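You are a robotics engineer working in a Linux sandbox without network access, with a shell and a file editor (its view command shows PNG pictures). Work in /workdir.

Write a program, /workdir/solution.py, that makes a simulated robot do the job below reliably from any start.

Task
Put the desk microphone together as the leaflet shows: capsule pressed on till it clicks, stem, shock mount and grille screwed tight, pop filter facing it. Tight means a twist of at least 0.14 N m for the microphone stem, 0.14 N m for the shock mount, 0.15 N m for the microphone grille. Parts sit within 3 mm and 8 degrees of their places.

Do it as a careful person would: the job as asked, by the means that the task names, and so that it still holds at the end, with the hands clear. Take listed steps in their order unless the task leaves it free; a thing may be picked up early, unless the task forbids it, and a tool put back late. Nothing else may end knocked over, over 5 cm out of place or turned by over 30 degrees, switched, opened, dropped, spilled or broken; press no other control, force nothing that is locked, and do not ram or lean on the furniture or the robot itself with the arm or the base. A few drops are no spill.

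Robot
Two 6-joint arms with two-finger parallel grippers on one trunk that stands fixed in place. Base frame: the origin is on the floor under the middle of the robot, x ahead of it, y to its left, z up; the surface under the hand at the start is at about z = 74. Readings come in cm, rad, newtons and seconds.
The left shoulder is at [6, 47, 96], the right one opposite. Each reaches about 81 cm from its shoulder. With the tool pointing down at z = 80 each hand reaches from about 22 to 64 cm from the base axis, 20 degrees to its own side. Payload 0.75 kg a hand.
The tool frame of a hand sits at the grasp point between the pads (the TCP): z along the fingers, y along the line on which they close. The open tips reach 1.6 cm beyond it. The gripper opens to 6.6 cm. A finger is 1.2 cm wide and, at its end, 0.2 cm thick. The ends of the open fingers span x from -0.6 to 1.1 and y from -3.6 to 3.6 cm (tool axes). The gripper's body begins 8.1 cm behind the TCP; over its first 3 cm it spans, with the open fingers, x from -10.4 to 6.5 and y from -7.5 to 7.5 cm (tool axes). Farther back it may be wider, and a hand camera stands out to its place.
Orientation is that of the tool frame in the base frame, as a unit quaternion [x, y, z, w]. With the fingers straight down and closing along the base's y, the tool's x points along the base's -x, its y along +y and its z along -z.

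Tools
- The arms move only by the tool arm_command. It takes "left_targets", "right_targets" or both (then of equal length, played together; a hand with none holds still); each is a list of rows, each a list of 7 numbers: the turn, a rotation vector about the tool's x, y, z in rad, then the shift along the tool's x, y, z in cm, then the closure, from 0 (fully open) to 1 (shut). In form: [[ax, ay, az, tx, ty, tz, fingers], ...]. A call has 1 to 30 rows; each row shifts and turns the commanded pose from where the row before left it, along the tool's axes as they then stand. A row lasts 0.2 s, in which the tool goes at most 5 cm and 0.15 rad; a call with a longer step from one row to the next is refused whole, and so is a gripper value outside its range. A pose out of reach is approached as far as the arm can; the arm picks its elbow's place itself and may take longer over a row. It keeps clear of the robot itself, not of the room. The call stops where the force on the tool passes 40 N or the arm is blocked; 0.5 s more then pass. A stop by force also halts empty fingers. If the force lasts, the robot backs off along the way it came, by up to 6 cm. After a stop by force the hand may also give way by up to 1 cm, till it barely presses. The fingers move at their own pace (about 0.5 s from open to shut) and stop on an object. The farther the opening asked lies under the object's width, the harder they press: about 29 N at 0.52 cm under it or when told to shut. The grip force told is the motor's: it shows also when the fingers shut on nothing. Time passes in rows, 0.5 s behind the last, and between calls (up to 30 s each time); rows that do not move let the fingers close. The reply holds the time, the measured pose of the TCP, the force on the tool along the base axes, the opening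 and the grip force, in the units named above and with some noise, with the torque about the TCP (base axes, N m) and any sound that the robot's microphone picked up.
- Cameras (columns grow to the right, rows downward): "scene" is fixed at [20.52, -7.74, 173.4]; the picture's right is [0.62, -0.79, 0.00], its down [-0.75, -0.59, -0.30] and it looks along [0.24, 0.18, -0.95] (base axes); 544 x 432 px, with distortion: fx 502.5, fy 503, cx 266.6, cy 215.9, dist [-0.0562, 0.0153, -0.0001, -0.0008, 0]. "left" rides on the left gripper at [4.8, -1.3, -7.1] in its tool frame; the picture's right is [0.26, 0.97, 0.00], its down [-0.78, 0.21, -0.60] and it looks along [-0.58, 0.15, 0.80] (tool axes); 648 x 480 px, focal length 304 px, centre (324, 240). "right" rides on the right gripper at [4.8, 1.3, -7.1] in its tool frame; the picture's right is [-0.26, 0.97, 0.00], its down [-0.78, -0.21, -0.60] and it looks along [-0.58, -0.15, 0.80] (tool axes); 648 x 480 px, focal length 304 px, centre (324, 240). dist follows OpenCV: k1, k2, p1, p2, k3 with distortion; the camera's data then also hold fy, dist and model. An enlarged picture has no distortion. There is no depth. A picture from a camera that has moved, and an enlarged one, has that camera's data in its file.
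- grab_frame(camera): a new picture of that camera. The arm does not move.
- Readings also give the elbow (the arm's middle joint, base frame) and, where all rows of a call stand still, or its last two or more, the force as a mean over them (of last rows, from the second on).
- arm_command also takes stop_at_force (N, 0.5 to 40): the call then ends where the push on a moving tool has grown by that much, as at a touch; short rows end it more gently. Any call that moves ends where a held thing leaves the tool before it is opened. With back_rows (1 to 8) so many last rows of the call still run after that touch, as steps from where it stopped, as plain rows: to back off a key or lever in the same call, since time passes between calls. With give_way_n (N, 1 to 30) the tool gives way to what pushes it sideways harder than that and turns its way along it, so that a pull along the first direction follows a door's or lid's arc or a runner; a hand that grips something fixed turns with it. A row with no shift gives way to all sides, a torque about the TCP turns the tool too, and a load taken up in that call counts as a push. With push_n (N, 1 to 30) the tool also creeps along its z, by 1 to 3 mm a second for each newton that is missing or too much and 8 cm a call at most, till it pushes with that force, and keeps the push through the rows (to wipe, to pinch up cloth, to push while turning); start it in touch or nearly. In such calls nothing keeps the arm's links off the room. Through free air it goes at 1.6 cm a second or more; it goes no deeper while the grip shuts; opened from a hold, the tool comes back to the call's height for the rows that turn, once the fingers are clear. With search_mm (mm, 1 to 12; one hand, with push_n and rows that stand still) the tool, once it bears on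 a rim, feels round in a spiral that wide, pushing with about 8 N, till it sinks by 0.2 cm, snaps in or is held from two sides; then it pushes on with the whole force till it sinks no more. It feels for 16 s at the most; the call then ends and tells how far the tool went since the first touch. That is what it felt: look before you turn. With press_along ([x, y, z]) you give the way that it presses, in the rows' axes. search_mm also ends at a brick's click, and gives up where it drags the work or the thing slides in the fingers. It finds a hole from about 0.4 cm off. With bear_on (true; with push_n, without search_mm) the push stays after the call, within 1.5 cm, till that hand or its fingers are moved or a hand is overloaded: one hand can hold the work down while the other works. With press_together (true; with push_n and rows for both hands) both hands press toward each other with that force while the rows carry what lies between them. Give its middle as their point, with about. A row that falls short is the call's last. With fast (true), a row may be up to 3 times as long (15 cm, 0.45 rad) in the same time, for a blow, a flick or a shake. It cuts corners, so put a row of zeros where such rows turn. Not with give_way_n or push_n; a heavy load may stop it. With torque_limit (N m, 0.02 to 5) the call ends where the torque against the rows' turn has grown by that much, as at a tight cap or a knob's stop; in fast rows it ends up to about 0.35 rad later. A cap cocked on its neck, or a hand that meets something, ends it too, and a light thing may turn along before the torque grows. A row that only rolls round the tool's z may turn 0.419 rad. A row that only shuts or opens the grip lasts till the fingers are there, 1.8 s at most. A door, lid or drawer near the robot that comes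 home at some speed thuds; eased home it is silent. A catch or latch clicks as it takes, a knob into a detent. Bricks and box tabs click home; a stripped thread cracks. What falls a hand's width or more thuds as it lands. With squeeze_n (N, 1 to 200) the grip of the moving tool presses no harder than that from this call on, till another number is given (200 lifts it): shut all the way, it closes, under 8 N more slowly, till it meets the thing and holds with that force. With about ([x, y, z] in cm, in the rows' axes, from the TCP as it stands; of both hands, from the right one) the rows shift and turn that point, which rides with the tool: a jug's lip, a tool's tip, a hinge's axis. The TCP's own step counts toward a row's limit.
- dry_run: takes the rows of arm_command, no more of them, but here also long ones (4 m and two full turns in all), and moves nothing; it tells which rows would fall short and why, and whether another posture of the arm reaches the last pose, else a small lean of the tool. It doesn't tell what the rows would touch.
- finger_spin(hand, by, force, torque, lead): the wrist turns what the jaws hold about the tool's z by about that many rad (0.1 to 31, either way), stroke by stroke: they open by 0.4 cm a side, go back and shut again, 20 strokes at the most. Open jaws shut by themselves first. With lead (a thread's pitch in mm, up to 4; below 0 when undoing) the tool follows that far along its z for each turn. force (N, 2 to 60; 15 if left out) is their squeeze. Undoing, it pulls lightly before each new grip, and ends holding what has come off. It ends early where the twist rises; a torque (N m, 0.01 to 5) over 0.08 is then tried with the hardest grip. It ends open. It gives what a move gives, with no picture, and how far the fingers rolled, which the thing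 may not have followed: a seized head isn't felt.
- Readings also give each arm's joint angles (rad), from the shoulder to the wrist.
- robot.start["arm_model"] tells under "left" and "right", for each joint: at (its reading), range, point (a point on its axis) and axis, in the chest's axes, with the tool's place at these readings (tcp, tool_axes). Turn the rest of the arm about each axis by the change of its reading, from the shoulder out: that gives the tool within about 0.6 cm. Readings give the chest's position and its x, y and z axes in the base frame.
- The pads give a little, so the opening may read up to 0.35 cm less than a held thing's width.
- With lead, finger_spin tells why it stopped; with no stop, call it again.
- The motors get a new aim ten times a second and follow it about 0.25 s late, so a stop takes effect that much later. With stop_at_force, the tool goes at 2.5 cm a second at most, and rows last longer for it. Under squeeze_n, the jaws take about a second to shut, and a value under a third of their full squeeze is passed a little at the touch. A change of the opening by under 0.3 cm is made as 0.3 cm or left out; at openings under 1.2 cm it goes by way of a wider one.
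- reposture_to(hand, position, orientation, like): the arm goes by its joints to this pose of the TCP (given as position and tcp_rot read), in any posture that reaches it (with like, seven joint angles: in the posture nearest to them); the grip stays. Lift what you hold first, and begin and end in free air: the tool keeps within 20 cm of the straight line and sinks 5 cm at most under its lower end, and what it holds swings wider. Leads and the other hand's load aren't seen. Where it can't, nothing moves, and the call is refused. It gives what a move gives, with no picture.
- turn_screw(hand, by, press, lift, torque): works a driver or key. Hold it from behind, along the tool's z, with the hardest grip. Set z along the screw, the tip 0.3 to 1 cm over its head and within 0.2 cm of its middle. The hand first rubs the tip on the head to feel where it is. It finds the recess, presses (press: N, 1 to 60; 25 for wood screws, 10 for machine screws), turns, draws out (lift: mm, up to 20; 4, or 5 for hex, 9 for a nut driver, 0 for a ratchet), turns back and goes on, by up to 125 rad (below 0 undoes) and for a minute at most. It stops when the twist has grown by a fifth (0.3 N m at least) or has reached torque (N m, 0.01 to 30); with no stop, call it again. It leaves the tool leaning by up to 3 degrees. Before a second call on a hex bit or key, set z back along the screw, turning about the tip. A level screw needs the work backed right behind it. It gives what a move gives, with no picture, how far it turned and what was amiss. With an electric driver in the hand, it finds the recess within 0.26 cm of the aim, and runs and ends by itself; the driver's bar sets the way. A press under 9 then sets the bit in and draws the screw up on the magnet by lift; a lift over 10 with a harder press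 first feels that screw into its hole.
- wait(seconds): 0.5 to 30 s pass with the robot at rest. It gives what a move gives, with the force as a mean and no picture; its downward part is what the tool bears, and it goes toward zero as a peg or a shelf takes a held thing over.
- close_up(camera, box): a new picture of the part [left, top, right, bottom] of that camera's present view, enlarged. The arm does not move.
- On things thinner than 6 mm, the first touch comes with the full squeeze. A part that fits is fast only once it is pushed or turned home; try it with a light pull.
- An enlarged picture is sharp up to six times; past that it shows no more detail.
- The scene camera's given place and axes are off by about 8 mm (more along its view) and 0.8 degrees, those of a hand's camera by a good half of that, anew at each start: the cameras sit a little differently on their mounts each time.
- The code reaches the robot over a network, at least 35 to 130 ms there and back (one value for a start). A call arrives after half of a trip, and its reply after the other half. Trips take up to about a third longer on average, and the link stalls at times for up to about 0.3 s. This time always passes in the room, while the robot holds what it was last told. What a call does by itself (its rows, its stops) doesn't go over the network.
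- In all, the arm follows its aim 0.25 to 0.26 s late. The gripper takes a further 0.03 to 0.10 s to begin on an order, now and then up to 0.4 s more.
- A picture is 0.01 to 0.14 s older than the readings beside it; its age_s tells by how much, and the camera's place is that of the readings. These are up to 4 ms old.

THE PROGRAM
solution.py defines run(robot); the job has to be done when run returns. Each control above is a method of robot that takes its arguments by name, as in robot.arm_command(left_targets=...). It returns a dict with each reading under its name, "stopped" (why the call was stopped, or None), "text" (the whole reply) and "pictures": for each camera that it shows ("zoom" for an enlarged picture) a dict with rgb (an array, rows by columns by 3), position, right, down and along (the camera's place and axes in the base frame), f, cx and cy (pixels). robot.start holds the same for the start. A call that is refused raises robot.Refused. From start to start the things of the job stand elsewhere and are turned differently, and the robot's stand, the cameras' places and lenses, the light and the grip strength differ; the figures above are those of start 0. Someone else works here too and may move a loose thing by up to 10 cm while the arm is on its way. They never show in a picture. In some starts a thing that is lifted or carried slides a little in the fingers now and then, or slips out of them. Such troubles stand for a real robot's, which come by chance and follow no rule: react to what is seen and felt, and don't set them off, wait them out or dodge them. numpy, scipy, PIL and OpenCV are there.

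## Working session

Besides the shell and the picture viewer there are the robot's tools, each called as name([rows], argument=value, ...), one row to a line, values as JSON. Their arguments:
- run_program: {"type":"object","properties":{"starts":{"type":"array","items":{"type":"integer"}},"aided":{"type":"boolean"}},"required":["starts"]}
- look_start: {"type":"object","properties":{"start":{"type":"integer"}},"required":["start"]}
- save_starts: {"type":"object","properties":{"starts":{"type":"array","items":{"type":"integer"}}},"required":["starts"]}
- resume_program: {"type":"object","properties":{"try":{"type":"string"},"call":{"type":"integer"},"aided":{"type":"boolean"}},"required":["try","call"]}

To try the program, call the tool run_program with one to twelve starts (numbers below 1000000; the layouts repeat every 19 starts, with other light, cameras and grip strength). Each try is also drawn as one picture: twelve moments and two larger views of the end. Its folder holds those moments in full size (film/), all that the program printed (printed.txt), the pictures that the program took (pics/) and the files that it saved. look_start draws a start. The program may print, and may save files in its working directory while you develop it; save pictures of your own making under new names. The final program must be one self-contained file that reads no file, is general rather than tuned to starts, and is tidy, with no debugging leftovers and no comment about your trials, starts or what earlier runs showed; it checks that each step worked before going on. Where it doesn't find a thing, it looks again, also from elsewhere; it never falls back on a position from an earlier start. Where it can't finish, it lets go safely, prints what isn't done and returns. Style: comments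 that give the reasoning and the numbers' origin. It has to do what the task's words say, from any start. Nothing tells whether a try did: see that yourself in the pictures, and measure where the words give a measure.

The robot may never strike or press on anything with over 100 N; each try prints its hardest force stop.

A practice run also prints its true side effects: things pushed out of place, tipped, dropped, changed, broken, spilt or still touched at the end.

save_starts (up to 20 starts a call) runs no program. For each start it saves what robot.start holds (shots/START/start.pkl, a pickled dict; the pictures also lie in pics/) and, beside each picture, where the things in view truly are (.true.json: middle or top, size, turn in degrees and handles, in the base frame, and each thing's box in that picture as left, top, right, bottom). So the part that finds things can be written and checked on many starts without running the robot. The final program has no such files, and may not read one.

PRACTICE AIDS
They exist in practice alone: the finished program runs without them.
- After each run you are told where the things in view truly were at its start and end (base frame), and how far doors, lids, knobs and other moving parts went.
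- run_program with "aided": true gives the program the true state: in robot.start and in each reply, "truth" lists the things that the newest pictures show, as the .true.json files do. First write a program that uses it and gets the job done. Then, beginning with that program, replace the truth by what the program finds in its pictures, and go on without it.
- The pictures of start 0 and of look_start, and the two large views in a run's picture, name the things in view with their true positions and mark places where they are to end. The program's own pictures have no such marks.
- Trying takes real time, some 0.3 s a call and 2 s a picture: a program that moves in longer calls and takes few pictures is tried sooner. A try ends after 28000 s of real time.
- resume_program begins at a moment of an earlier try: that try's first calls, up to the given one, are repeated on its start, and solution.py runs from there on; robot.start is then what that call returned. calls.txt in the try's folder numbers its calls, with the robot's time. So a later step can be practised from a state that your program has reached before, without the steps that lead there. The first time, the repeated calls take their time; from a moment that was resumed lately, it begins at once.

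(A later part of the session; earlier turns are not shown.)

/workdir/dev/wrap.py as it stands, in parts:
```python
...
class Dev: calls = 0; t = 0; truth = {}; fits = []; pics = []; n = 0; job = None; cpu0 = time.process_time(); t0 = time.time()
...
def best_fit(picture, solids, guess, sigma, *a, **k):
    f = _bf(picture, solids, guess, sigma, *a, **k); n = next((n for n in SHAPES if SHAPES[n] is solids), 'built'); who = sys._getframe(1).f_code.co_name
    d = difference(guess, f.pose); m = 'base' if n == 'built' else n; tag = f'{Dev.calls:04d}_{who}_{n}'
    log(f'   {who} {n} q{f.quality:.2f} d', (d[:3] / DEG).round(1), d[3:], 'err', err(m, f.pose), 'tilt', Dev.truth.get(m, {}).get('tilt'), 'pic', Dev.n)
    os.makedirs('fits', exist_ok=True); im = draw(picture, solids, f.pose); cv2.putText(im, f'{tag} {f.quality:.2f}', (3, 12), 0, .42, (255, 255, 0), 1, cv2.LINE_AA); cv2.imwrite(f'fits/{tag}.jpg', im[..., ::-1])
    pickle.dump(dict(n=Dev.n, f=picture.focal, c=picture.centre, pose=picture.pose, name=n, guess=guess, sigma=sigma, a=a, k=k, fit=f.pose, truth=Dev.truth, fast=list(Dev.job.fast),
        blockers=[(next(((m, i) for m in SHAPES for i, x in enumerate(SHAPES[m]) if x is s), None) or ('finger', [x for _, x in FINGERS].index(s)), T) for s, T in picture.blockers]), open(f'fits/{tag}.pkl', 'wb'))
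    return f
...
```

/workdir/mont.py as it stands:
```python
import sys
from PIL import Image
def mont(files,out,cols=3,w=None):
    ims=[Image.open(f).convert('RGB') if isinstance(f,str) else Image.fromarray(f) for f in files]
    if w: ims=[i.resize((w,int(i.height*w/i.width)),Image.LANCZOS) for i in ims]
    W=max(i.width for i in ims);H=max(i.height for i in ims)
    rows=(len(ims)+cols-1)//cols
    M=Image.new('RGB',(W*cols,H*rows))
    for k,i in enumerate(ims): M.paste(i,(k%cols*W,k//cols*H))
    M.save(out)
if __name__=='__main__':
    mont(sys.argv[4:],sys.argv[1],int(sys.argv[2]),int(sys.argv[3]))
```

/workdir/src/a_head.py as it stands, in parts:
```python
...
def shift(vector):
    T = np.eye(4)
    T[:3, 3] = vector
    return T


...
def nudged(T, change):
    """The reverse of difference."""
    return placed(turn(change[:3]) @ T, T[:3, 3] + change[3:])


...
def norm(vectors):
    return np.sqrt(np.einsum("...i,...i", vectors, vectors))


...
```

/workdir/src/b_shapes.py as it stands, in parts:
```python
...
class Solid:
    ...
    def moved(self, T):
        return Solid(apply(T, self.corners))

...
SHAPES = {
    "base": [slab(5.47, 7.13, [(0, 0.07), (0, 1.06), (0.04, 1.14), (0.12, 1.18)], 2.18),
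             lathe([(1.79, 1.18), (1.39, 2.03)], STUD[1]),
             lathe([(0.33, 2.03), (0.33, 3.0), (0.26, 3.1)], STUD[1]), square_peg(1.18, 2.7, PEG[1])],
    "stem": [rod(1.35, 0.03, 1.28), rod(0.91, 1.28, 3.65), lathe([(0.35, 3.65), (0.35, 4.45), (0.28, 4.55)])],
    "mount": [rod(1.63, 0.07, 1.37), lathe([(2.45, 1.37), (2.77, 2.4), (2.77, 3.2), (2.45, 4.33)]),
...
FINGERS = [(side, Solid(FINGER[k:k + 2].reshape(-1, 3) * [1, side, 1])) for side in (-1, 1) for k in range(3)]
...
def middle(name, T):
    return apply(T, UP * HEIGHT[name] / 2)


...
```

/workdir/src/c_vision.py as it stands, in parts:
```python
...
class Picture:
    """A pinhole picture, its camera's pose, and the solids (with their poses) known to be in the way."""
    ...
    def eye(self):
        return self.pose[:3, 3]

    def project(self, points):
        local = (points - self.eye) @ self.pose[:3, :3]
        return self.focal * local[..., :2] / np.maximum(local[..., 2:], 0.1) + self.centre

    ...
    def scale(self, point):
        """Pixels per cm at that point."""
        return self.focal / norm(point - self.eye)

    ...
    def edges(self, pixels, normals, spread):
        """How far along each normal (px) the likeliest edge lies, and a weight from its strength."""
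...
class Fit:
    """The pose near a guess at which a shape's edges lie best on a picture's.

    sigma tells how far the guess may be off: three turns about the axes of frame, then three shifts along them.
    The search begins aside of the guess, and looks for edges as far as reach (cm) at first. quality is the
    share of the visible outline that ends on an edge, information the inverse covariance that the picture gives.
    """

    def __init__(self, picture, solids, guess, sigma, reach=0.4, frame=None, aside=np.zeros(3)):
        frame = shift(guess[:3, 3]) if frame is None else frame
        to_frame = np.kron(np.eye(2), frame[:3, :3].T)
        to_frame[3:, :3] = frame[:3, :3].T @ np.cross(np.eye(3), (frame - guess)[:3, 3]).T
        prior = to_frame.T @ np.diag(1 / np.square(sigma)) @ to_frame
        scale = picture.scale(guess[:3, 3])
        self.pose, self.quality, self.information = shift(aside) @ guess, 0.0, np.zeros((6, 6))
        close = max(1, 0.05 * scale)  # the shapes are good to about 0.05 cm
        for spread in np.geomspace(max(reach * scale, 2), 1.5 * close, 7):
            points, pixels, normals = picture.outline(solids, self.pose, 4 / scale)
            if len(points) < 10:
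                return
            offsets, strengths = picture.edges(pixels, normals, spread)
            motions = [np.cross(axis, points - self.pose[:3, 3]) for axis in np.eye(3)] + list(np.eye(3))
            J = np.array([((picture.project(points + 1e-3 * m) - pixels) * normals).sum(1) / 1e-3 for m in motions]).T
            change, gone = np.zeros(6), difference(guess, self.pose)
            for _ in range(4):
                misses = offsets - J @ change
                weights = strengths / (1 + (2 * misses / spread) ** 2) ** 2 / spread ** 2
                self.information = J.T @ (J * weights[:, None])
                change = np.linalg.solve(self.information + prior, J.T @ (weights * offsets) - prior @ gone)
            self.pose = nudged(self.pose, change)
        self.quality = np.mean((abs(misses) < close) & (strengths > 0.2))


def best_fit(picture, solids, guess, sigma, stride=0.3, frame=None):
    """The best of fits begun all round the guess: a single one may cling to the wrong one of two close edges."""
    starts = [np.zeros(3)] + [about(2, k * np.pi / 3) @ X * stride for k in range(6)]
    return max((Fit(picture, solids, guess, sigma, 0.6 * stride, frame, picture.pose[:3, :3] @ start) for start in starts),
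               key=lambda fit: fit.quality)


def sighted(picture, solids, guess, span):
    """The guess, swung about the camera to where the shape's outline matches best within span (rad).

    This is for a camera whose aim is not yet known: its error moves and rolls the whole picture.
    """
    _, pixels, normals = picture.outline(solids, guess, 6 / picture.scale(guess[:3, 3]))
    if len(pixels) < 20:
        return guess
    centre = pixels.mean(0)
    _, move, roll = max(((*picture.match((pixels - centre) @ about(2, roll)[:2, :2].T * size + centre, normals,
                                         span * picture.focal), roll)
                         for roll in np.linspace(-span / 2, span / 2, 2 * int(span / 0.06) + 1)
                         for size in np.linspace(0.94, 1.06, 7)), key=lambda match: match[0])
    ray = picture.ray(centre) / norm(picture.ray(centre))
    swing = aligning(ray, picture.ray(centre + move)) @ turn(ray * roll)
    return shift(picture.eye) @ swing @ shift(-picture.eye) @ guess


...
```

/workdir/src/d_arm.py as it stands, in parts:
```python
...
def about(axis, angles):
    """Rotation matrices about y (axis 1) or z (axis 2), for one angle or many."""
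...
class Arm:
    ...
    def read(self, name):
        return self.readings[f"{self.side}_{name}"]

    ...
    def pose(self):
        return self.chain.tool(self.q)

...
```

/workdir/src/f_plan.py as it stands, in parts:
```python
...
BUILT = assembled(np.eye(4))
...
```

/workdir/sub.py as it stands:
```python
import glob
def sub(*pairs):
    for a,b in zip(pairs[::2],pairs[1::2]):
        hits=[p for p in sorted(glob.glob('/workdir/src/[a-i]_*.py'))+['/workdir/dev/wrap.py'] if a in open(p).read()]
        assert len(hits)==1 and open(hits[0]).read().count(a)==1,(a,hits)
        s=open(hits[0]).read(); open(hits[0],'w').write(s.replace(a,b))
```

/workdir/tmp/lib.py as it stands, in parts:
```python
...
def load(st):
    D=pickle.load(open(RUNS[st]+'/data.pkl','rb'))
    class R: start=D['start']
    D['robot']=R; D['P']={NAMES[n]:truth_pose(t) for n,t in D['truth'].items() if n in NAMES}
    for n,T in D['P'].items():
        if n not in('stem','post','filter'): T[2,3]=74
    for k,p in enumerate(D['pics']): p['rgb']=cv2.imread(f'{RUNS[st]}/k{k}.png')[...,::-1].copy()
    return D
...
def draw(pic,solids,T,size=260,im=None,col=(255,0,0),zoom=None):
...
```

```bash
cd /workdir; ls runs | tail -8; ls runs/051_start6; ls runs/051_start6/fits | sed -n '1,200p' | grep jpg | tr '\n' ' ' | cut -c1-3000; grep -n "" runs/051_start6/log.txt | sed -n '/grip grille/,$p' | head -50 | cut -c1-200
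```

```text
046_start6
046_start7
046_start9
047_start6
048_start6
049_start6
050_start6
051_start6
calls.txt
film
film.png
fits
log.txt
pics
printed.txt
solution.py
state_1026.pkl
state_1086.pkl
state_1146.pkl
state_1206.pkl
state_131.pkl
state_159.pkl
state_170.pkl
state_194.pkl
state_217.pkl
state_264.pkl
state_286.pkl
state_309.pkl
state_356.pkl
state_423.pkl
state_473.pkl
state_535.pkl
state_589.pkl
state_643.pkl
state_669.pkl
state_718.pkl
state_750.pkl
state_810.pkl
state_870.pkl
state_894.pkl
state_906.pkl
state_966.pkl
0137_find_base.jpg 0141_find_base.jpg 0159_find_base.jpg 0162_find_stem.jpg 0193_sight_built.jpg 0193_sight_stem.jpg 0197_find_base.jpg 0201_find_base.jpg 0217_find_base.jpg 0220_find_stem.jpg 0225_find_stem.jpg 0235_measure_stem.jpg 0239_measure_stem.jpg 0239_sight_built.jpg 0241_measure_stem.jpg 0254_find_stem.jpg 0289_find_base.jpg 0293_find_base.jpg 0309_find_base.jpg 0312_find_stem.jpg 0316_find_stem.jpg 0326_measure_stem.jpg 0331_measure_stem.jpg 0331_sight_built.jpg 0333_measure_stem.jpg 0333_sight_built.jpg 0355_sight_built.jpg 0355_sight_stem.jpg 0359_sight_built.jpg 0359_sight_stem.jpg 0428_find_mount.jpg 0432_find_mount.jpg 0442_measure_mount.jpg 0447_measure_mount.jpg 0447_sight_built.jpg 0447_sight_stem.jpg 0450_measure_mount.jpg 0450_sight_built.jpg 0450_sight_stem.jpg 0472_sight_built.jpg 0472_sight_mount.jpg 0478_sight_built.jpg 0478_sight_mount.jpg 0539_find_body.jpg 0544_find_body.jpg 0554_measure_body.jpg 0559_measure_body.jpg 0559_sight_built.jpg 0559_sight_mount.jpg 0562_measure_body.jpg 0562_sight_built.jpg 0562_sight_mount.jpg 0588_sight_body.jpg 0588_sight_built.jpg 0593_find_capsule.jpg 0597_find_capsule.jpg 0607_measure_capsule.jpg 0613_measure_capsule.jpg 0613_sight_body.jpg 0613_sight_built.jpg 0615_measure_capsule.jpg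 0615_sight_body.jpg 0615_sight_built.jpg 0642_sight_built.jpg 0642_sight_capsule.jpg 0648_sight_built.jpg 0648_sight_capsule.jpg 0673_find_grille.jpg 0677_find_grille.jpg 0687_measure_grille.jpg 0695_measure_grille.jpg 0695_sight_body.jpg 0695_sight_built.jpg 0697_measure_grille.jpg 0697_sight_body.jpg 0697_sight_built.jpg 0717_sight_built.jpg 0717_sight_grille.jpg 0722_sight_body.jpg 0722_sight_built.jpg 0727_sight_body.jpg 0727_sight_built.jpg 0735_sight_built.jpg 0773_sight_built.jpg 0773_sight_grille.jpg 0833_sight_built.jpg 0833_sight_grille.jpg 0893_sight_built.jpg 0893_sight_grille.jpg 0898_find_grille.jpg 0929_sight_built.jpg 0929_sight_grille.jpg 0989_sight_built.jpg 0989_sight_grille.jpg 1049_sight_built.jpg 1049_sight_grille.jpg 1109_sight_built.jpg 1109_sight_grille.jpg 1169_sight_built.jpg 1169_sight_grille.jpg 
148: 669   987 CHECKPOINT grip grille cpu 31 real 551 mem 299
149: 669   987 GRIP grille l lean40 c1.9 at[41.9 19.2 74.3] q[-0.9  0.9  1.3  0.6  1.4 -2.4]
150: 673  1001    find grille q0.53 d [-0. -0.  0.] [0.09 0.26 0.03] err [-0.53  0.05  0.28] tilt 0 pic 75
151: 677  1003    find grille q0.53 d [-0.  -0.1 -0. ] [-0.08 -0.11 -0.04] err [-0.66 -0.45  0.25] tilt 0 pic 76
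152: 682  1008    gap 3.96
153: 687  1011    measure grille q0.45 d [ 0.  0. -0.] [ 0.06  0.09 -0.19] err [-0.77 -0.32 -0.14] tilt 0 pic 77
154: 687  1011 INSERT grille l lean40 c1.4 at[ 32.9 -14.1  89.3] q[-1.1  0.7  1.  -0.1  0.7  0.1]
155: 695  1025    measure grille q0.50 d [ 0.  0. -0.] [-0.02 -0.05 -0.24] err [-0.02  1.34 -0.08] tilt 8 pic 78
156: 695  1025    sight built q0.86 d [ 0.2  0.1 -0.2] [ 0.43  0.01 -0.09] err [-0.07  1.14 -0.09] tilt 0 pic 78
157: 695  1025    sight body q0.86 d [ 0.2  0.2 -0. ] [-0.01  0.01 -0.02] err [ 0.39  0.54 -0.07] tilt 0 pic 78
158: 697  1027    measure grille q0.53 d [ 0.1  0.  -0. ] [ 0.09 -0.41  0.14] err [0.08 0.94 0.05] tilt 8 pic 79
159: 697  1027    sight built q0.83 d [0.3 0.  0. ] [ 0.07 -0.01 -0.13] err [-0.    1.13 -0.13] tilt 0 pic 79
160: 697  1027    sight body q0.86 d [ 0.2  0.1 -0. ] [-0.01  0.02 -0.01] err [ 0.44  0.52 -0.1 ] tilt 0 pic 79
161: 702  1031    tap [0.47 0.17] at [0.51 0.01 0.31] F [-0.8, -0.3, 3.7]
162: 707  1036    tap [0. 0.] at [-0.11 -0.13  0.06] F [-0.9, 0.8, 7.2]
163: 711  1039    let go left grille [ 33.35 -14.38  89.83] F [-0.7, 2.6, 5.1]
164: 717  1043    sight built q0.82 d [ 0. -0. -0.] [-0.03 -0.06  0.  ] err [-0.03  1.07  0.  ] tilt 0 pic 80
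165: 717  1043    sight grille q0.50 d [-0.1  0.4 -0. ] [ 0.09 -0.02 -0.02] err [0.19 1.29 0.09] tilt 13 pic 80
166: 718  1045 CHECKPOINT fasten grille cpu 33 real 592 mem 299
167: 722  1053    sight built q0.91 d [ 0.1 -0.1  0. ] [ 0.02 -0.34 -0.05] err [-0.02  0.72 -0.05] tilt 0 pic 81
168: 722  1053    sight body q0.90 d [-0.3  0.  -0. ] [ 0.   -0.02 -0.  ] err [ 0.4   0.15 -0.01] tilt 0 pic 81
169: 727  1057    sight built q0.71 d [ 0.2 -0.1 -0.2] [ 0.02  0.12 -0.02] err [ 0.    0.84 -0.02] tilt 0 pic 82
170: 727  1057    sight body q0.93 d [ 0.3 -0.1 -0. ] [ 0.01  0.01 -0.01] err [0.41 0.24 0.01] tilt 0 pic 82
171: 735  1070    sight built q0.29 d [-0.3  0.2 -0.1] [-0.29  0.24  0.01] err [-0.28  1.08  0.01] tilt 0 pic 83
172: 735  1070 !! trouble: the microphone is not where it was
173: 735  1070 TROUBLE
174: 735  1070    let go right None None F [-1.5, -1.6, 0.2]
175: 740  1074    let go left None None F [-4.8, 8.1, 2.1]
176: 750  1096 CHECKPOINT survey cpu 35 real 623 mem 299
177: 773  1136    sight built q0.78 d [0.3 0.2 0.3] [-0.06 -0.05 -0.1 ] err [-0.14  0.6  -0.1 ] tilt 0 pic 98
178: 773  1136    sight grille q0.15 d [ 0. -0.  0.] [ 0.01 -0.01 -0.02] err [-0.28  1.42 -0.16] tilt 13 pic 98
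179: 802  1221 poses foam[ 65. -17.]:[ 0.49  1.42 -0.33] board[ 53. -12.]:[ 0.63  1.18 -0.27] post[55. -8.]:[ 0.32  1.21 -0.12] filter[ 52. -15.]:[ 0.65  1.23 -0.33] stem[ 33. -14.]:[-0.11  0.56 -0.1 
180: 802  1221 !! trouble: the grille is nowhere to be seen
181: 802  1221 TROUBLE
182: 802  1221    let go right None None F [-2.9, -2.1, 0.2]
183: 810  1240 CHECKPOINT survey cpu 71 real 717 mem 412
184: 833  1273    sight built q0.77 d [0.3 0.1 0.4] [-0.04 -0.01 -0.11] err [-0.09  0.67 -0.11] tilt 0 pic 126
185: 833  1273    sight grille q0.24 d [ 0.  0. -0.] [-0.   -0.01 -0.04] err [-0.25  1.4  -0.14] tilt 13 pic 126
186: 862  1358 poses foam[ 64. -17.]:[ 0.11  0.98 -0.33] board[ 53. -12.]:[ 0.65  1.18 -0.32] post[55. -8.]:[ 0.32  1.22 -0.12] filter[ 52. -15.]:[ 0.67  1.21 -0.37] stem[ 33. -14.]:[-0.06  0.62 -0.11
187: 862  1358 !! trouble: the grille is nowhere to be seen
188: 862  1358 TROUBLE
189: 862  1358    let go right None None F [-3.3, -2.1, -1.2]
190: 870  1377 CHECKPOINT survey cpu 100 real 800 mem 412
191: 893  1409    sight built q0.78 d [0.3 0.2 0.4] [-0.14  0.   -0.13] err [-0.17  0.67 -0.13] tilt 0 pic 154
192: 893  1409    sight grille q0.15 d [ 0.  0. -0.] [ 0.   -0.02 -0.07] err [-0.24  1.39 -0.2 ] tilt 13 pic 154
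193: 894  1409 poses foam[ 65. -17.]:[ 0.54  1.38 -0.4 ] board[ 53. -12.]:[ 0.66  1.17 -0.36] post[55. -8.]:[ 0.32  1.22 -0.12] filter[ 52. -15.]:[ 0.68  1.2  -0.41] stem[ 33. -14.]:[-0.13  0.62 -0.13
194: 894  1409 CHECKPOINT grip grille cpu 114 real 833 mem 412
195: 894  1409 GRIP grille l lean10 c1.2 at[60.6 52.5 76.2] q[ 0.1  0.9  1.1 -0.1  1.   0.6]
196: 898  1433    find grille q0.29 d [-0.  -0.  -1.5] [ 0.21  0.09 -0.04] err [ 30.31  65.62 -15.75] tilt 13 pic 156
197: 898  1433 !! trouble: the grille is not where it was expected
```

View /workdir/start0/pics/000_scene.png

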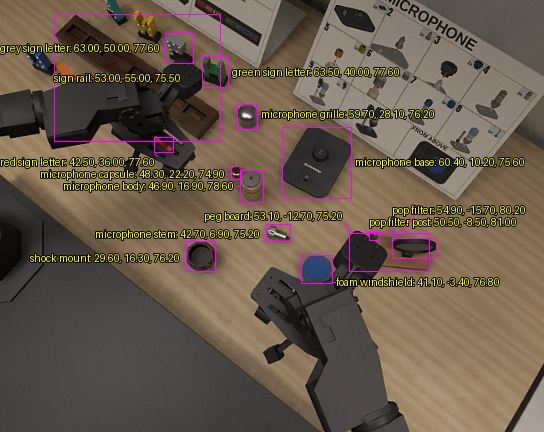

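```bash
cd /workdir; python3 mont.py tmp/m.png 4 300 runs/051_start6/fits/{0673_find_grille,0677_find_grille,0687_measure_grille,0695_measure_grille,0697_measure_grille,0717_sight_grille,0735_sight_built,0697_sight_built}.jpg; ls runs/051_start6/pics | head -5; ls runs/051_start6/pics | wc -l; cat tmp/lib.py
```

```text
1000_right.json
1000_right.png
1002_right.json
1002_right.png
1005_left.json
650
import pickle,glob,sys,time,os
sys.path.insert(0,'/workdir')
from mont import mont
for f in os.environ.get('SRC','a_head b_shapes c_vision d_arm e_cell f_plan').split(): exec(compile(open(f'/workdir/src/{f}.py').read(),f,'exec'))
np.set_printoptions(suppress=True,linewidth=220,precision=2)
NAMES={'microphone base':'base','microphone stem':'stem','shock mount':'mount','microphone body':'body','microphone capsule':'capsule','microphone grille':'grille','foam windshield':'foam','pop filter post':'post','pop filter':'filter','peg board':'board'}
def truth_pose(t):
    T = turn(UP * t['yaw'] * DEG) @ turn(Y * t['tilt'] * DEG); return placed(T, t['centre'] - T[:3, 2] * t['size'][2] / 2)
RUNS={int(d.split('start')[1]):d for d in sorted(glob.glob('/workdir/runs/04[56]_*'))}
def load(st):
    D=pickle.load(open(RUNS[st]+'/data.pkl','rb'))
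    class R: start=D['start']
    D['robot']=R; D['P']={NAMES[n]:truth_pose(t) for n,t in D['truth'].items() if n in NAMES}
    for n,T in D['P'].items():
        if n not in('stem','post','filter'): T[2,3]=74
    for k,p in enumerate(D['pics']): p['rgb']=cv2.imread(f'{RUNS[st]}/k{k}.png')[...,::-1].copy()
    return D
def handpic(arm,p):
    T=arm.chain.tool(p['q']+arm.errors[:6])
    arm.readings={arm.side+'_position':arm.chain.tool(p['q'])[:3,3],arm.side+'_tcp_rot':Rotation.from_matrix(arm.chain.tool(p['q'])[:3,:3]).as_quat(),arm.side+'_finger_gap':6.6,arm.side+'_joint angles':np.insert(p['q']*arm.chain.signs,2,0)}
    return Picture(p,T@arm.on_mount(arm.errors),[(s,T@shift(Y*k*p['gap']/2)) for k,s in FINGERS])
def draw(pic,solids,T,size=260,im=None,col=(255,0,0),zoom=None):
    o=(255*(pic.smooth/255)**.7).astype('u1') if im is None else im
    uv=pic.outline(solids,T,3/pic.scale(T[:3,3]))[1]
    if not len(uv): return np.zeros((size,size,3),'u1')
    c=(uv.min(0)+uv.max(0))/2; k=zoom or min(4,.85*size/np.ptp(uv,axis=0).max())
    o=cv2.warpAffine(o,np.c_[np.eye(2)*k,size/2-k*c],(size,size),flags=cv2.INTER_CUBIC)
    for u in (uv-c)*k+size/2: cv2.circle(o,tuple((u*16).astype(int).tolist()),12,col,-1,cv2.LINE_AA,4)
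    return o
```

View /workdir/tmp/m.png

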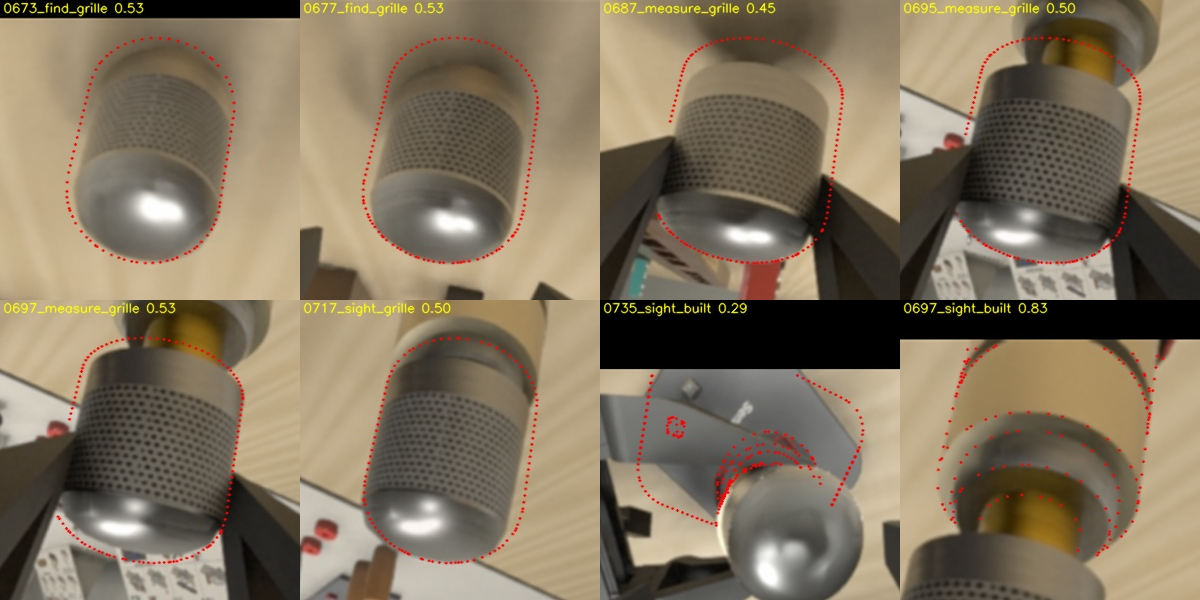

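```bash
cd /workdir; ls runs/051_start6/pics | grep png | sort -n | awk 'NR<=6 || (NR>=74 && NR<=86)' | tr '\n' ' '; echo; head -c 600 runs/051_start6/pics/$(ls runs/051_start6/pics | grep json | sort -n | sed -n 76p); echo; python3 - <<'E'
import pickle,glob
d=pickle.load(open('runs/051_start6/fits/0677_find_grille.pkl','rb')); print(d['n'], d['truth']['grille'], d['a'], d['k'])
import json
for f in sorted(glob.glob('shots/*/pics/*scene.true.json'))[:19]:
    t=json.load(open(f)); t=t if isinstance(t,list) else t.get('things',t)
    print([x['size'] for x in t if x['name']=='microphone grille'],end='')
E
```

```text
160_left.png 167_right.png 172_right.png 191_right.png 194_right.png 204_zoom.png 694_left.png 701_right.png 726_left.png 730_left.png 741_left.png 749_left.png 751_left.png 771_left.png 776_left.png 781_left.png 790_right.png 806_zoom.png 807_zoom.png 
{"position": [39.5, 6.36, 87.16], "right": [-0.9594, 0.1591, -0.2327], "down": [-0.1795, 0.2922, 0.9394], "along": [0.2175, 0.943, -0.2517], "f": 304.0, "cx": 324.0, "cy": 240.0, "age_s": 0.085}
76 {'name': 'microphone grille', 'centre': [42.6, 19.4, 76.2], 'size': [4.2, 4.2, 4.4], 'yaw': 179.0, 'tilt': 0, 'foot_top_z': [74.0, 78.4]} (0.2,) {}
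[[4.2, 4.2, 4.4]][[4.2, 4.2, 4.4]][[4.2, 4.2, 4.4]][[4.2, 4.2, 4.4]][[4.2, 4.2, 4.4]][[4.2, 4.2, 4.4]][[4.2, 4.2, 4.4]][[4.2, 4.2, 4.4]][[4.2, 4.2, 4.4]][[4.2, 4.2, 4.4]][[4.2, 4.2, 4.4]][[4.2, 4.2, 4.4]][[4.2, 4.2, 4.4]][[4.2, 4.2, 4.4]][[4.2, 4.2, 4.4]][[4.2, 4.2, 4.4]][[4.2, 4.2, 4.4]][[4.2, 4.2, 4.4]][[4.2, 4.2, 4.4]]
```

```bash
cd /workdir; df -h . | tail -1; cat >> tmp/lib.py <<'E'
import json
def loadfit(path):
    d=pickle.load(open(path,'rb')); run=os.path.dirname(os.path.dirname(path))
    files=sorted(glob.glob(run+'/pics/*.png'),key=lambda f:int(os.path.basename(f).split('_')[0]))
    if 'raw' in d: f=min((f for f in files if 'zoom' not in f and 'scene' not in f),key=lambda f:norm(np.array(json.load(open(f[:-3]+'json'))['position'])-d['raw']))
    else: f=files[d['n']]
    rgb=cv2.imread(f)[...,::-1].copy()
    bl=[((FINGERS[i][1] if m=='finger' else SHAPES[m][min(i,len(SHAPES[m])-1)]),T) for (m,i),T in d['blockers']]
    d['rgb']=rgb; d['file']=f; d['pic']=Picture(dict(rgb=rgb,f=d['f'],cx=d['c'][0],cy=d['c'][1]),d['pose'],bl)
    return d
E
python3 - <<'E'
from sub import sub
sub("pickle.dump(dict(n=Dev.n,","pickle.dump(dict(raw=Dev.raw, n=Dev.n,", "; Dev.n += 1","; Dev.n += 1; Dev.raw = next(iter(r['pictures'].values()))['position']")
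E
cat > tmp/g1.py <<'E'
from lib import *
ims=[]
for n in '0673_find 0677_find 0687_measure 0695_measure'.split():
    d=loadfit(f'/workdir/runs/051_start6/fits/{n}_grille.pkl'); p=d['pic']; print(d['file'], p.scale(d['fit'][:3,3]))
    c=p.project(middle('grille',d['fit'])); k=380/(p.scale(d['fit'][:3,3])*8)
    o=(255*(d['rgb']/255)**.7).astype('u1')
    ims.append(cv2.warpAffine(o,np.c_[np.eye(2)*k,200-k*c],(400,400),flags=cv2.INTER_CUBIC))
cv2.imwrite('/workdir/tmp/m.png',np.hstack(ims)[...,::-1])
E
cd tmp; python3 g1.py
```

```text
/dev/vda        252G  2.8G   79G   4% /
/workdir/runs/051_start6/pics/726_left.png 17.33798467183656
/workdir/runs/051_start6/pics/730_left.png 22.93958318681277
/workdir/runs/051_start6/pics/741_left.png 27.62069988754047
/workdir/runs/051_start6/pics/749_left.png 27.217046069259037
```

View /workdir/tmp/m.png

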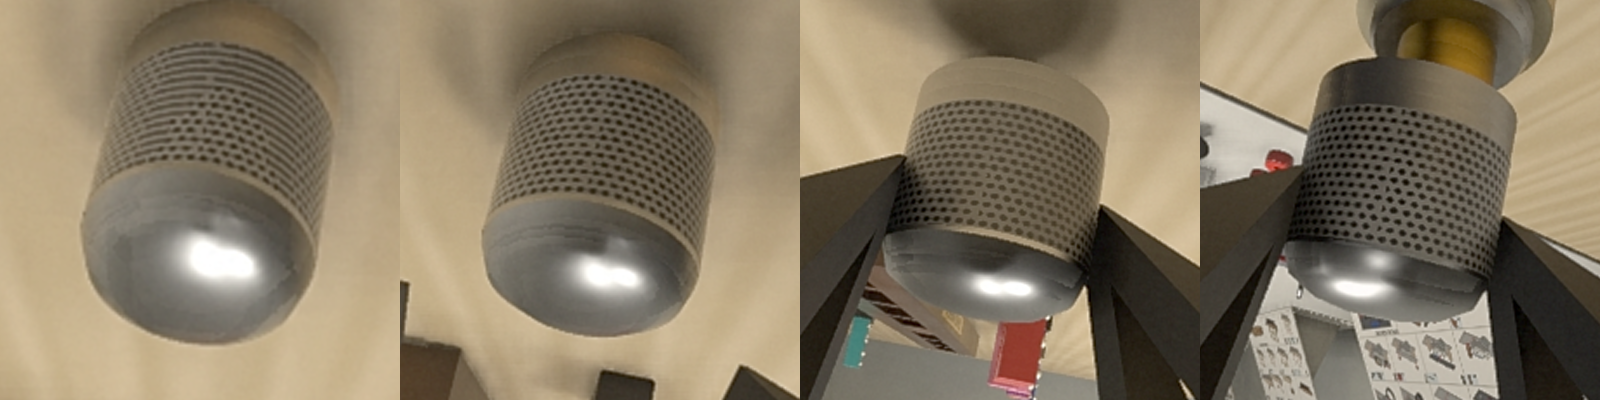

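```bash
cd /workdir/tmp; export OMP_NUM_THREADS=1 OPENBLAS_NUM_THREADS=1; cat > g2.py <<'E'
from lib import *
ims=[]
for n in '0673_find 0677_find 0687_measure 0695_measure'.split():
    d=loadfit(f'/workdir/runs/051_start6/fits/{n}_grille.pkl'); p=d['pic']; G=d['fit']; t=d['truth']['grille']
    ray=middle('grille',G)-p.eye; ray/=norm(ray); res=[]
    for dep in (-.5,0,.5,1,1.5):
        g=shift(ray*dep)@G
        f=best_fit(p,SHAPES['grille'],g,[.1,.1,.001,.5,.5,.5],.2); res.append(f)
        print(n,dep,round(f.quality,2),middle('grille',f.pose)-t['centre'],np.degrees(np.arccos(f.pose[2,2])).round(1))
    ims.append(draw(p,SHAPES['grille'],max(res,key=lambda f:f.quality).pose,350))
cv2.imwrite('/workdir/tmp/m.png',np.hstack(ims)[...,::-1])
E
python3 g2.py
```

```text
0673_find -0.5 0.5 [-0.52  0.08  0.28] 3.5
0673_find 0 0.77 [-0.56  0.66 -0.12] 3.0
0673_find 0.5 0.79 [-0.56  0.67 -0.13] 2.5
0673_find 1 0.78 [-0.56  0.68 -0.14] 2.3
0673_find 1.5 0.68 [-0.54  0.75 -0.19] 1.4
0677_find -0.5 0.48 [-0.7  -0.54  0.32] 0.6
0677_find 0 0.48 [-0.67 -0.24  0.2 ] 2.6
0677_find 0.5 0.54 [-0.61  0.33 -0.03] 3.8
0677_find 1 0.69 [-0.55  0.7  -0.19] 4.1
0677_find 1.5 0.69 [-0.52  0.72 -0.21] 1.1
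0687_measure -0.5 0.39 [-0.99 -0.47 -0.04] 3.3
0687_measure 0 0.53 [-0.7   0.13 -0.17] 3.8
0687_measure 0.5 0.58 [-0.72  0.3  -0.2 ] 0.5
0687_measure 1 0.81 [-0.59  0.73 -0.28] 0.9
0687_measure 1.5 0.84 [-0.59  0.73 -0.28] 1.0
0695_measure -0.5 0.58 [-0.51  1.59  0.22] 1.7
0695_measure 0 0.5 [-0.23  1.28 -0.09] 2.0
0695_measure 0.5 0.89 [ 0.43  0.49 -0.2 ] 6.5
0695_measure 1 0.88 [ 0.44  0.49 -0.2 ] 6.5
0695_measure 1.5 0.57 [ 0.63 -0.13 -0.66] 4.5
```

View /workdir/tmp/m.png

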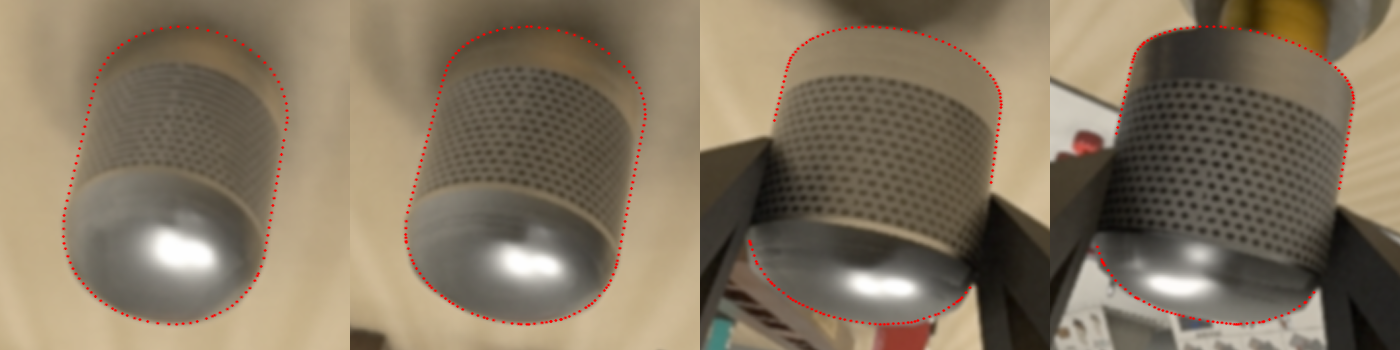

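```bash
cd /workdir; export OMP_NUM_THREADS=1 OPENBLAS_NUM_THREADS=1; cat sub.py; python3 - <<'E'
from sub import sub
s=open('src/c_vision.py').read()
a=s.index('def best_fit('); b=s.index('def sighted(')
s=s[:a]+'''def best_fit(picture, solids, guess, sigma, stride=0.3, frame=None):
    """A fit may cling to a shadow, or to the wrong one of two close edges. So it is begun anew all round
    the best one so far, also nearer, farther and turned, for as long as that brings a better one."""
    ray = guess[:3, 3] - picture.eye
    moves = [picture.pose[:3, :3] @ about(2, k * np.pi / 3) @ X for k in range(6)]
    moves += [depth * ray / norm(ray) for depth in (-2.5, 2.5, 5)]
    axes = np.eye(3) if frame is None else frame[:3, :3].T
    hops = [np.r_[0, 0, 0, stride * move] for move in moves]
    hops += [np.r_[sign * axis, 0, 0, 0] for axis, loose in zip(axes, sigma) if loose > 0.05 for sign in (-0.12, 0.12)]
    best = Fit(picture, solids, guess, sigma, 0.6 * stride, frame)
    for _ in range(4):
        fits = [Fit(picture, solids, guess, sigma, 0.6 * stride, frame, nudged(best.pose, hop)) for hop in hops]
        before, best = best, max([best] + fits, key=lambda fit: fit.merit)
        if best.merit < before.merit + 0.03 or best.quality > 0.88:
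            break
    return best


'''+s[b:]
open('src/c_vision.py','w').write(s)
sub('''    The search begins aside of the guess, and looks for edges as far as reach (cm) at first. quality is the
    share of the visible outline that ends on an edge, information the inverse covariance that the picture gives.
''','''    The search begins at start, and looks for edges as far as reach (cm) at first. quality is the share of the
    visible outline that ends on an edge, merit the same less a toll for straying from the guess, and
    information the inverse covariance that the picture gives.
''','frame=None, aside=np.zeros(3)):','frame=None, start=None):',
'''        self.pose, self.quality, self.information = shift(aside) @ guess, 0.0, np.zeros((6, 6))
''','''        self.pose, self.information = guess if start is None else start, np.zeros((6, 6))
        self.quality = self.merit = 0.0
''','''        self.quality = np.mean((abs(misses) < close) & (strengths > 0.2))
''','''        self.quality = np.mean((abs(misses) < close) & (strengths > 0.2))
        self.merit = self.quality - 0.005 * gone @ prior @ gone
''')
E
cat > tmp/g3.py <<'E'
from lib import *
rng=np.random.default_rng(0)
for path in sorted(glob.glob('/workdir/runs/051_start6/fits/*.pkl'))[:80]:
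    if not any(k in path for k in sys.argv[1:]): continue
    d=loadfit(path); p=d['pic']; n=d['name']
    solids=SHAPES[n] if n!='built' else [s.moved(BUILT[m]) for m in d['fast'] for s in SHAPES[m]]
    t0=time.time(); f=best_fit(p,solids,d['guess'],d['sigma'],*d['a'],**d['k']); t1=time.time()-t0
    old=Fit(p,solids,d['guess'],d['sigma'],0.05,*d['a'][1:],start=d['fit']).quality
    out=[]
    for k in range(3):
        ax=d['a'][1][:3,:3] if len(d['a'])>1 else np.eye(3)
        g=shift(ax@(rng.normal(size=3)*np.array(d['sigma'][3:])))@f.pose
        h=best_fit(p,solids,g,d['sigma'],*d['a'],**d['k']); out.append(f'{h.quality:.2f}/{norm((h.pose-f.pose)[:3,3]):.2f}')
    print(os.path.basename(path)[:-4].ljust(22),f'{old:.2f}>{f.quality:.2f} moved {norm((f.pose-d["fit"])[:3,3]):.2f} {t1:.1f}s |',*out,flush=True)
E
cd tmp; (python3 g3.py find measure > a.txt &  python3 g3.py sight > b.txt; wait); cat a.txt b.txt
```

```text
import glob
def sub(*pairs):
    for a,b in zip(pairs[::2],pairs[1::2]):
        hits=[p for p in sorted(glob.glob('/workdir/src/[a-i]_*.py'))+['/workdir/dev/wrap.py'] if a in open(p).read()]
        assert len(hits)==1 and open(hits[0]).read().count(a)==1,(a,hits)
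        s=open(hits[0]).read(); open(hits[0],'w').write(s.replace(a,b))
0137_find_base         0.89>0.89 moved 0.00 0.2s | 0.90/0.00 0.89/0.00 0.88/0.01
0141_find_base         0.85>0.85 moved 0.00 0.2s | 0.87/0.00 0.86/0.00 0.86/0.00
0159_find_base         0.47>0.91 moved 0.35 0.2s | 0.92/0.00 0.92/0.00 0.90/0.00
0162_find_stem         0.00>0.01 moved 0.00 0.1s | 0.00/0.52 0.00/0.52 0.02/0.29
0197_find_base         0.91>0.92 moved 0.00 0.2s | 0.89/0.01 0.24/0.86 0.92/0.01
0201_find_base         0.84>0.84 moved 0.00 0.2s | 0.16/1.07 0.27/1.08 0.85/0.00
0217_find_base         0.48>0.51 moved 0.09 0.2s | 0.50/0.04 0.16/0.71 0.51/0.07
0220_find_stem         0.85>0.85 moved 0.05 0.1s | 0.79/0.10 0.29/1.08 0.31/0.86
0225_find_stem         0.86>0.87 moved 0.00 0.1s | 0.36/0.68 0.82/0.04 0.30/0.99
0235_measure_stem      0.75>0.77 moved 0.03 0.1s | 0.78/0.04 0.74/0.02 0.46/0.72
0239_measure_stem      0.72>0.73 moved 0.00 0.1s | 0.79/0.10 0.74/0.19 0.79/0.06
0241_measure_stem      0.73>0.79 moved 0.01 0.1s | 0.74/0.08 0.75/0.12 0.76/0.06
0254_find_stem         0.82>0.82 moved 0.00 0.1s | 0.28/1.02 0.83/0.02 0.87/0.07
0289_find_base         0.91>0.91 moved 0.00 0.2s | 0.91/0.00 0.52/0.58 0.90/0.00
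0293_find_base         0.83>0.83 moved 0.00 0.2s | 0.84/0.00 0.40/0.54 0.84/0.00
0309_find_base         0.59>0.91 moved 0.23 0.4s | 0.92/0.00 0.26/0.99 0.92/0.00
0312_find_stem         0.76>0.77 moved 0.00 0.1s | 0.73/0.20 0.76/0.07 0.72/0.06
0316_find_stem         0.73>0.76 moved 0.01 0.1s | 0.73/0.09 0.73/0.07 0.30/0.73
0326_measure_stem      0.75>0.74 moved 0.05 0.1s | 0.71/0.30 0.72/0.06 0.71/0.07
0331_measure_stem      0.75>0.76 moved 0.00 0.1s | 0.76/0.12 0.80/0.16 0.74/0.11
0333_measure_stem      0.77>0.76 moved 0.01 0.1s | 0.77/0.06 0.76/0.08 0.76/0.09
0428_find_mount        0.75>0.75 moved 0.00 0.1s | 0.35/0.57 0.74/0.02 0.23/1.06
0432_find_mount        0.75>0.75 moved 0.00 0.1s | 0.74/0.00 0.75/0.00 0.74/0.00
0442_measure_mount     0.80>0.80 moved 0.00 0.2s | 0.79/0.00 0.81/0.01 0.80/0.00
0447_measure_mount     0.80>0.80 moved 0.00 0.2s | 0.80/0.01 0.51/0.74 0.81/0.00
0450_measure_mount     0.80>0.80 moved 0.00 0.2s | 0.79/0.00 0.79/0.00 0.79/0.01
0539_find_body         0.93>0.93 moved 0.00 0.1s | 0.17/0.79 0.23/1.60 0.24/0.60
0544_find_body         0.90>0.91 moved 0.00 0.2s | 0.91/0.02 0.92/0.03 0.89/0.00
0554_measure_body      0.85>0.87 moved 0.01 0.2s | 0.89/0.01 0.86/0.01 0.89/0.02
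0559_measure_body      0.86>0.86 moved 0.09 0.2s | 0.88/0.00 0.89/0.02 0.84/0.01
0562_measure_body      0.83>0.85 moved 0.08 0.2s | 0.85/0.06 0.90/0.02 0.88/0.05
0593_find_capsule      0.75>0.76 moved 0.04 0.1s | 0.69/0.12 0.27/0.91 0.73/0.11
0597_find_capsule      0.74>0.74 moved 0.00 0.1s | 0.61/0.28 0.71/0.03 0.71/0.15
0607_measure_capsule   0.82>0.82 moved 0.00 0.1s | 0.74/0.03 0.82/0.03 0.68/0.94
0613_measure_capsule   0.69>0.70 moved 0.00 0.1s | 0.79/0.01 0.74/0.03 0.79/0.06
0615_measure_capsule   0.76>0.76 moved 0.00 0.1s | 0.83/0.04 0.73/0.11 0.68/0.08
0673_find_grille       0.52>0.74 moved 0.67 0.2s | 0.77/0.05 0.79/0.07 0.78/0.03
0677_find_grille       0.49>0.53 moved 0.00 0.2s | 0.67/1.23 0.46/0.71 0.30/1.00
0687_measure_grille    0.42>0.43 moved 0.02 0.2s | 0.36/0.55 0.68/0.86 0.38/0.69
0695_measure_grille    0.50>0.76 moved 0.76 0.2s | 0.79/0.01 0.76/0.15 0.69/0.08
0697_measure_grille    0.54>0.50 moved 0.22 0.1s | 0.72/0.49 0.58/0.23 0.56/0.22
0193_sight_built       0.94>0.94 moved 0.00 0.1s | 0.95/0.00 0.95/0.00 0.94/0.04
0193_sight_stem        0.10>0.10 moved 0.04 0.1s | 0.10/0.16 0.07/0.45 0.09/0.11
0239_sight_built       0.29>0.29 moved 0.01 0.2s | 0.32/0.03 0.30/0.01 0.31/0.05
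0331_sight_built       0.54>0.54 moved 0.00 0.2s | 0.59/0.04 0.61/0.11 0.60/0.04
0333_sight_built       0.65>0.64 moved 0.01 0.2s | 0.97/0.16 0.97/0.15 0.97/0.16
0355_sight_built       0.93>0.94 moved 0.00 0.2s | 0.92/0.00 0.93/0.00 0.93/0.00
0355_sight_stem        0.71>0.74 moved 0.01 0.1s | 0.78/0.07 0.77/0.05 0.82/0.12
0359_sight_built       0.93>0.93 moved 0.00 0.2s | 0.93/0.00 0.94/0.00 0.94/0.00
0359_sight_stem        0.74>0.75 moved 0.00 0.1s | 0.84/0.16 0.84/0.09 0.81/0.07
0447_sight_built       0.80>0.81 moved 0.18 0.4s | 0.82/0.01 0.83/0.01 0.81/0.01
0447_sight_stem        0.69>0.72 moved 0.00 0.2s | 0.74/0.03 0.73/0.09 0.72/0.10
0450_sight_built       0.80>0.80 moved 0.00 0.2s | 0.80/0.01 0.79/0.00 0.79/0.00
0450_sight_stem        0.63>0.64 moved 0.00 0.1s | 0.60/0.03 0.71/0.02 0.68/0.07
0472_sight_built       0.84>0.85 moved 0.00 0.2s | 0.79/0.01 0.83/0.00 0.83/0.01
0472_sight_mount       0.82>0.83 moved 0.00 0.1s | 0.83/0.01 0.82/0.01 0.83/0.01
0478_sight_built       0.94>0.94 moved 0.00 0.2s | 0.94/0.00 0.92/0.10 0.93/0.00
0478_sight_mount       0.76>0.76 moved 0.02 0.1s | 0.78/0.01 0.77/0.02 0.80/0.03
0559_sight_built       0.73>0.73 moved 0.01 0.2s | 0.64/0.46 0.67/0.41 0.25/1.14
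0559_sight_mount       0.59>0.59 moved 0.00 0.1s | 0.50/0.15 0.62/0.09 0.55/0.08
0562_sight_built       0.54>0.54 moved 0.00 0.3s | 0.64/0.54 0.63/0.56 0.46/1.22
0562_sight_mount       0.58>0.60 moved 0.00 0.1s | 0.62/0.05 0.64/0.03 0.58/0.16
0588_sight_body        0.83>0.83 moved 0.00 0.2s | 0.89/0.09 0.89/0.04 0.90/0.09
0588_sight_built       0.49>0.53 moved 0.19 0.5s | 0.47/0.63 0.52/0.02 0.51/0.03
0613_sight_body        0.90>0.90 moved 0.00 0.2s | 0.89/0.04 0.88/0.06 0.91/0.01
0613_sight_built       0.88>0.87 moved 0.00 0.5s | 0.88/0.03 0.16/1.70 0.90/0.06
0615_sight_body        0.89>0.89 moved 0.00 0.2s | 0.89/0.03 0.88/0.02 0.87/0.07
0615_sight_built       0.84>0.85 moved 0.00 0.4s | 0.21/0.97 0.21/1.89 0.88/0.02
0642_sight_built       0.84>0.84 moved 0.00 0.4s | 0.83/0.11 0.36/0.96 0.83/0.06
0642_sight_capsule     0.70>0.70 moved 0.01 0.1s | 0.67/0.04 0.64/0.05 0.69/0.10
0648_sight_built       0.45>0.45 moved 0.00 0.8s | 0.35/0.78 0.46/0.05 0.36/0.43
0648_sight_capsule     0.77>0.77 moved 0.00 0.1s | 0.45/0.30 0.77/0.01 0.75/0.10
0695_sight_body        0.86>0.86 moved 0.00 0.2s | 0.85/0.05 0.85/0.13 0.84/0.06
0695_sight_built       0.85>0.85 moved 0.00 1.0s | 0.83/0.06 0.83/0.05 0.83/0.05
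0697_sight_body        0.86>0.86 moved 0.00 0.2s | 0.87/0.03 0.82/0.04 0.82/0.11
0697_sight_built       0.83>0.83 moved 0.00 0.6s | 0.78/0.04 0.82/0.04 0.32/0.94
0717_sight_built       0.82>0.82 moved 0.00 0.5s | 0.85/0.10 0.90/0.04 0.82/0.03
0717_sight_grille      0.50>0.52 moved 0.00 0.1s | 0.56/0.05 0.52/0.03 0.54/0.16
0722_sight_body        0.79>0.80 moved 0.06 0.2s | 0.85/0.04 0.84/0.10 0.84/0.12
0722_sight_built       0.74>0.77 moved 0.02 0.7s | 0.75/0.16 0.79/0.17 0.75/0.14
```

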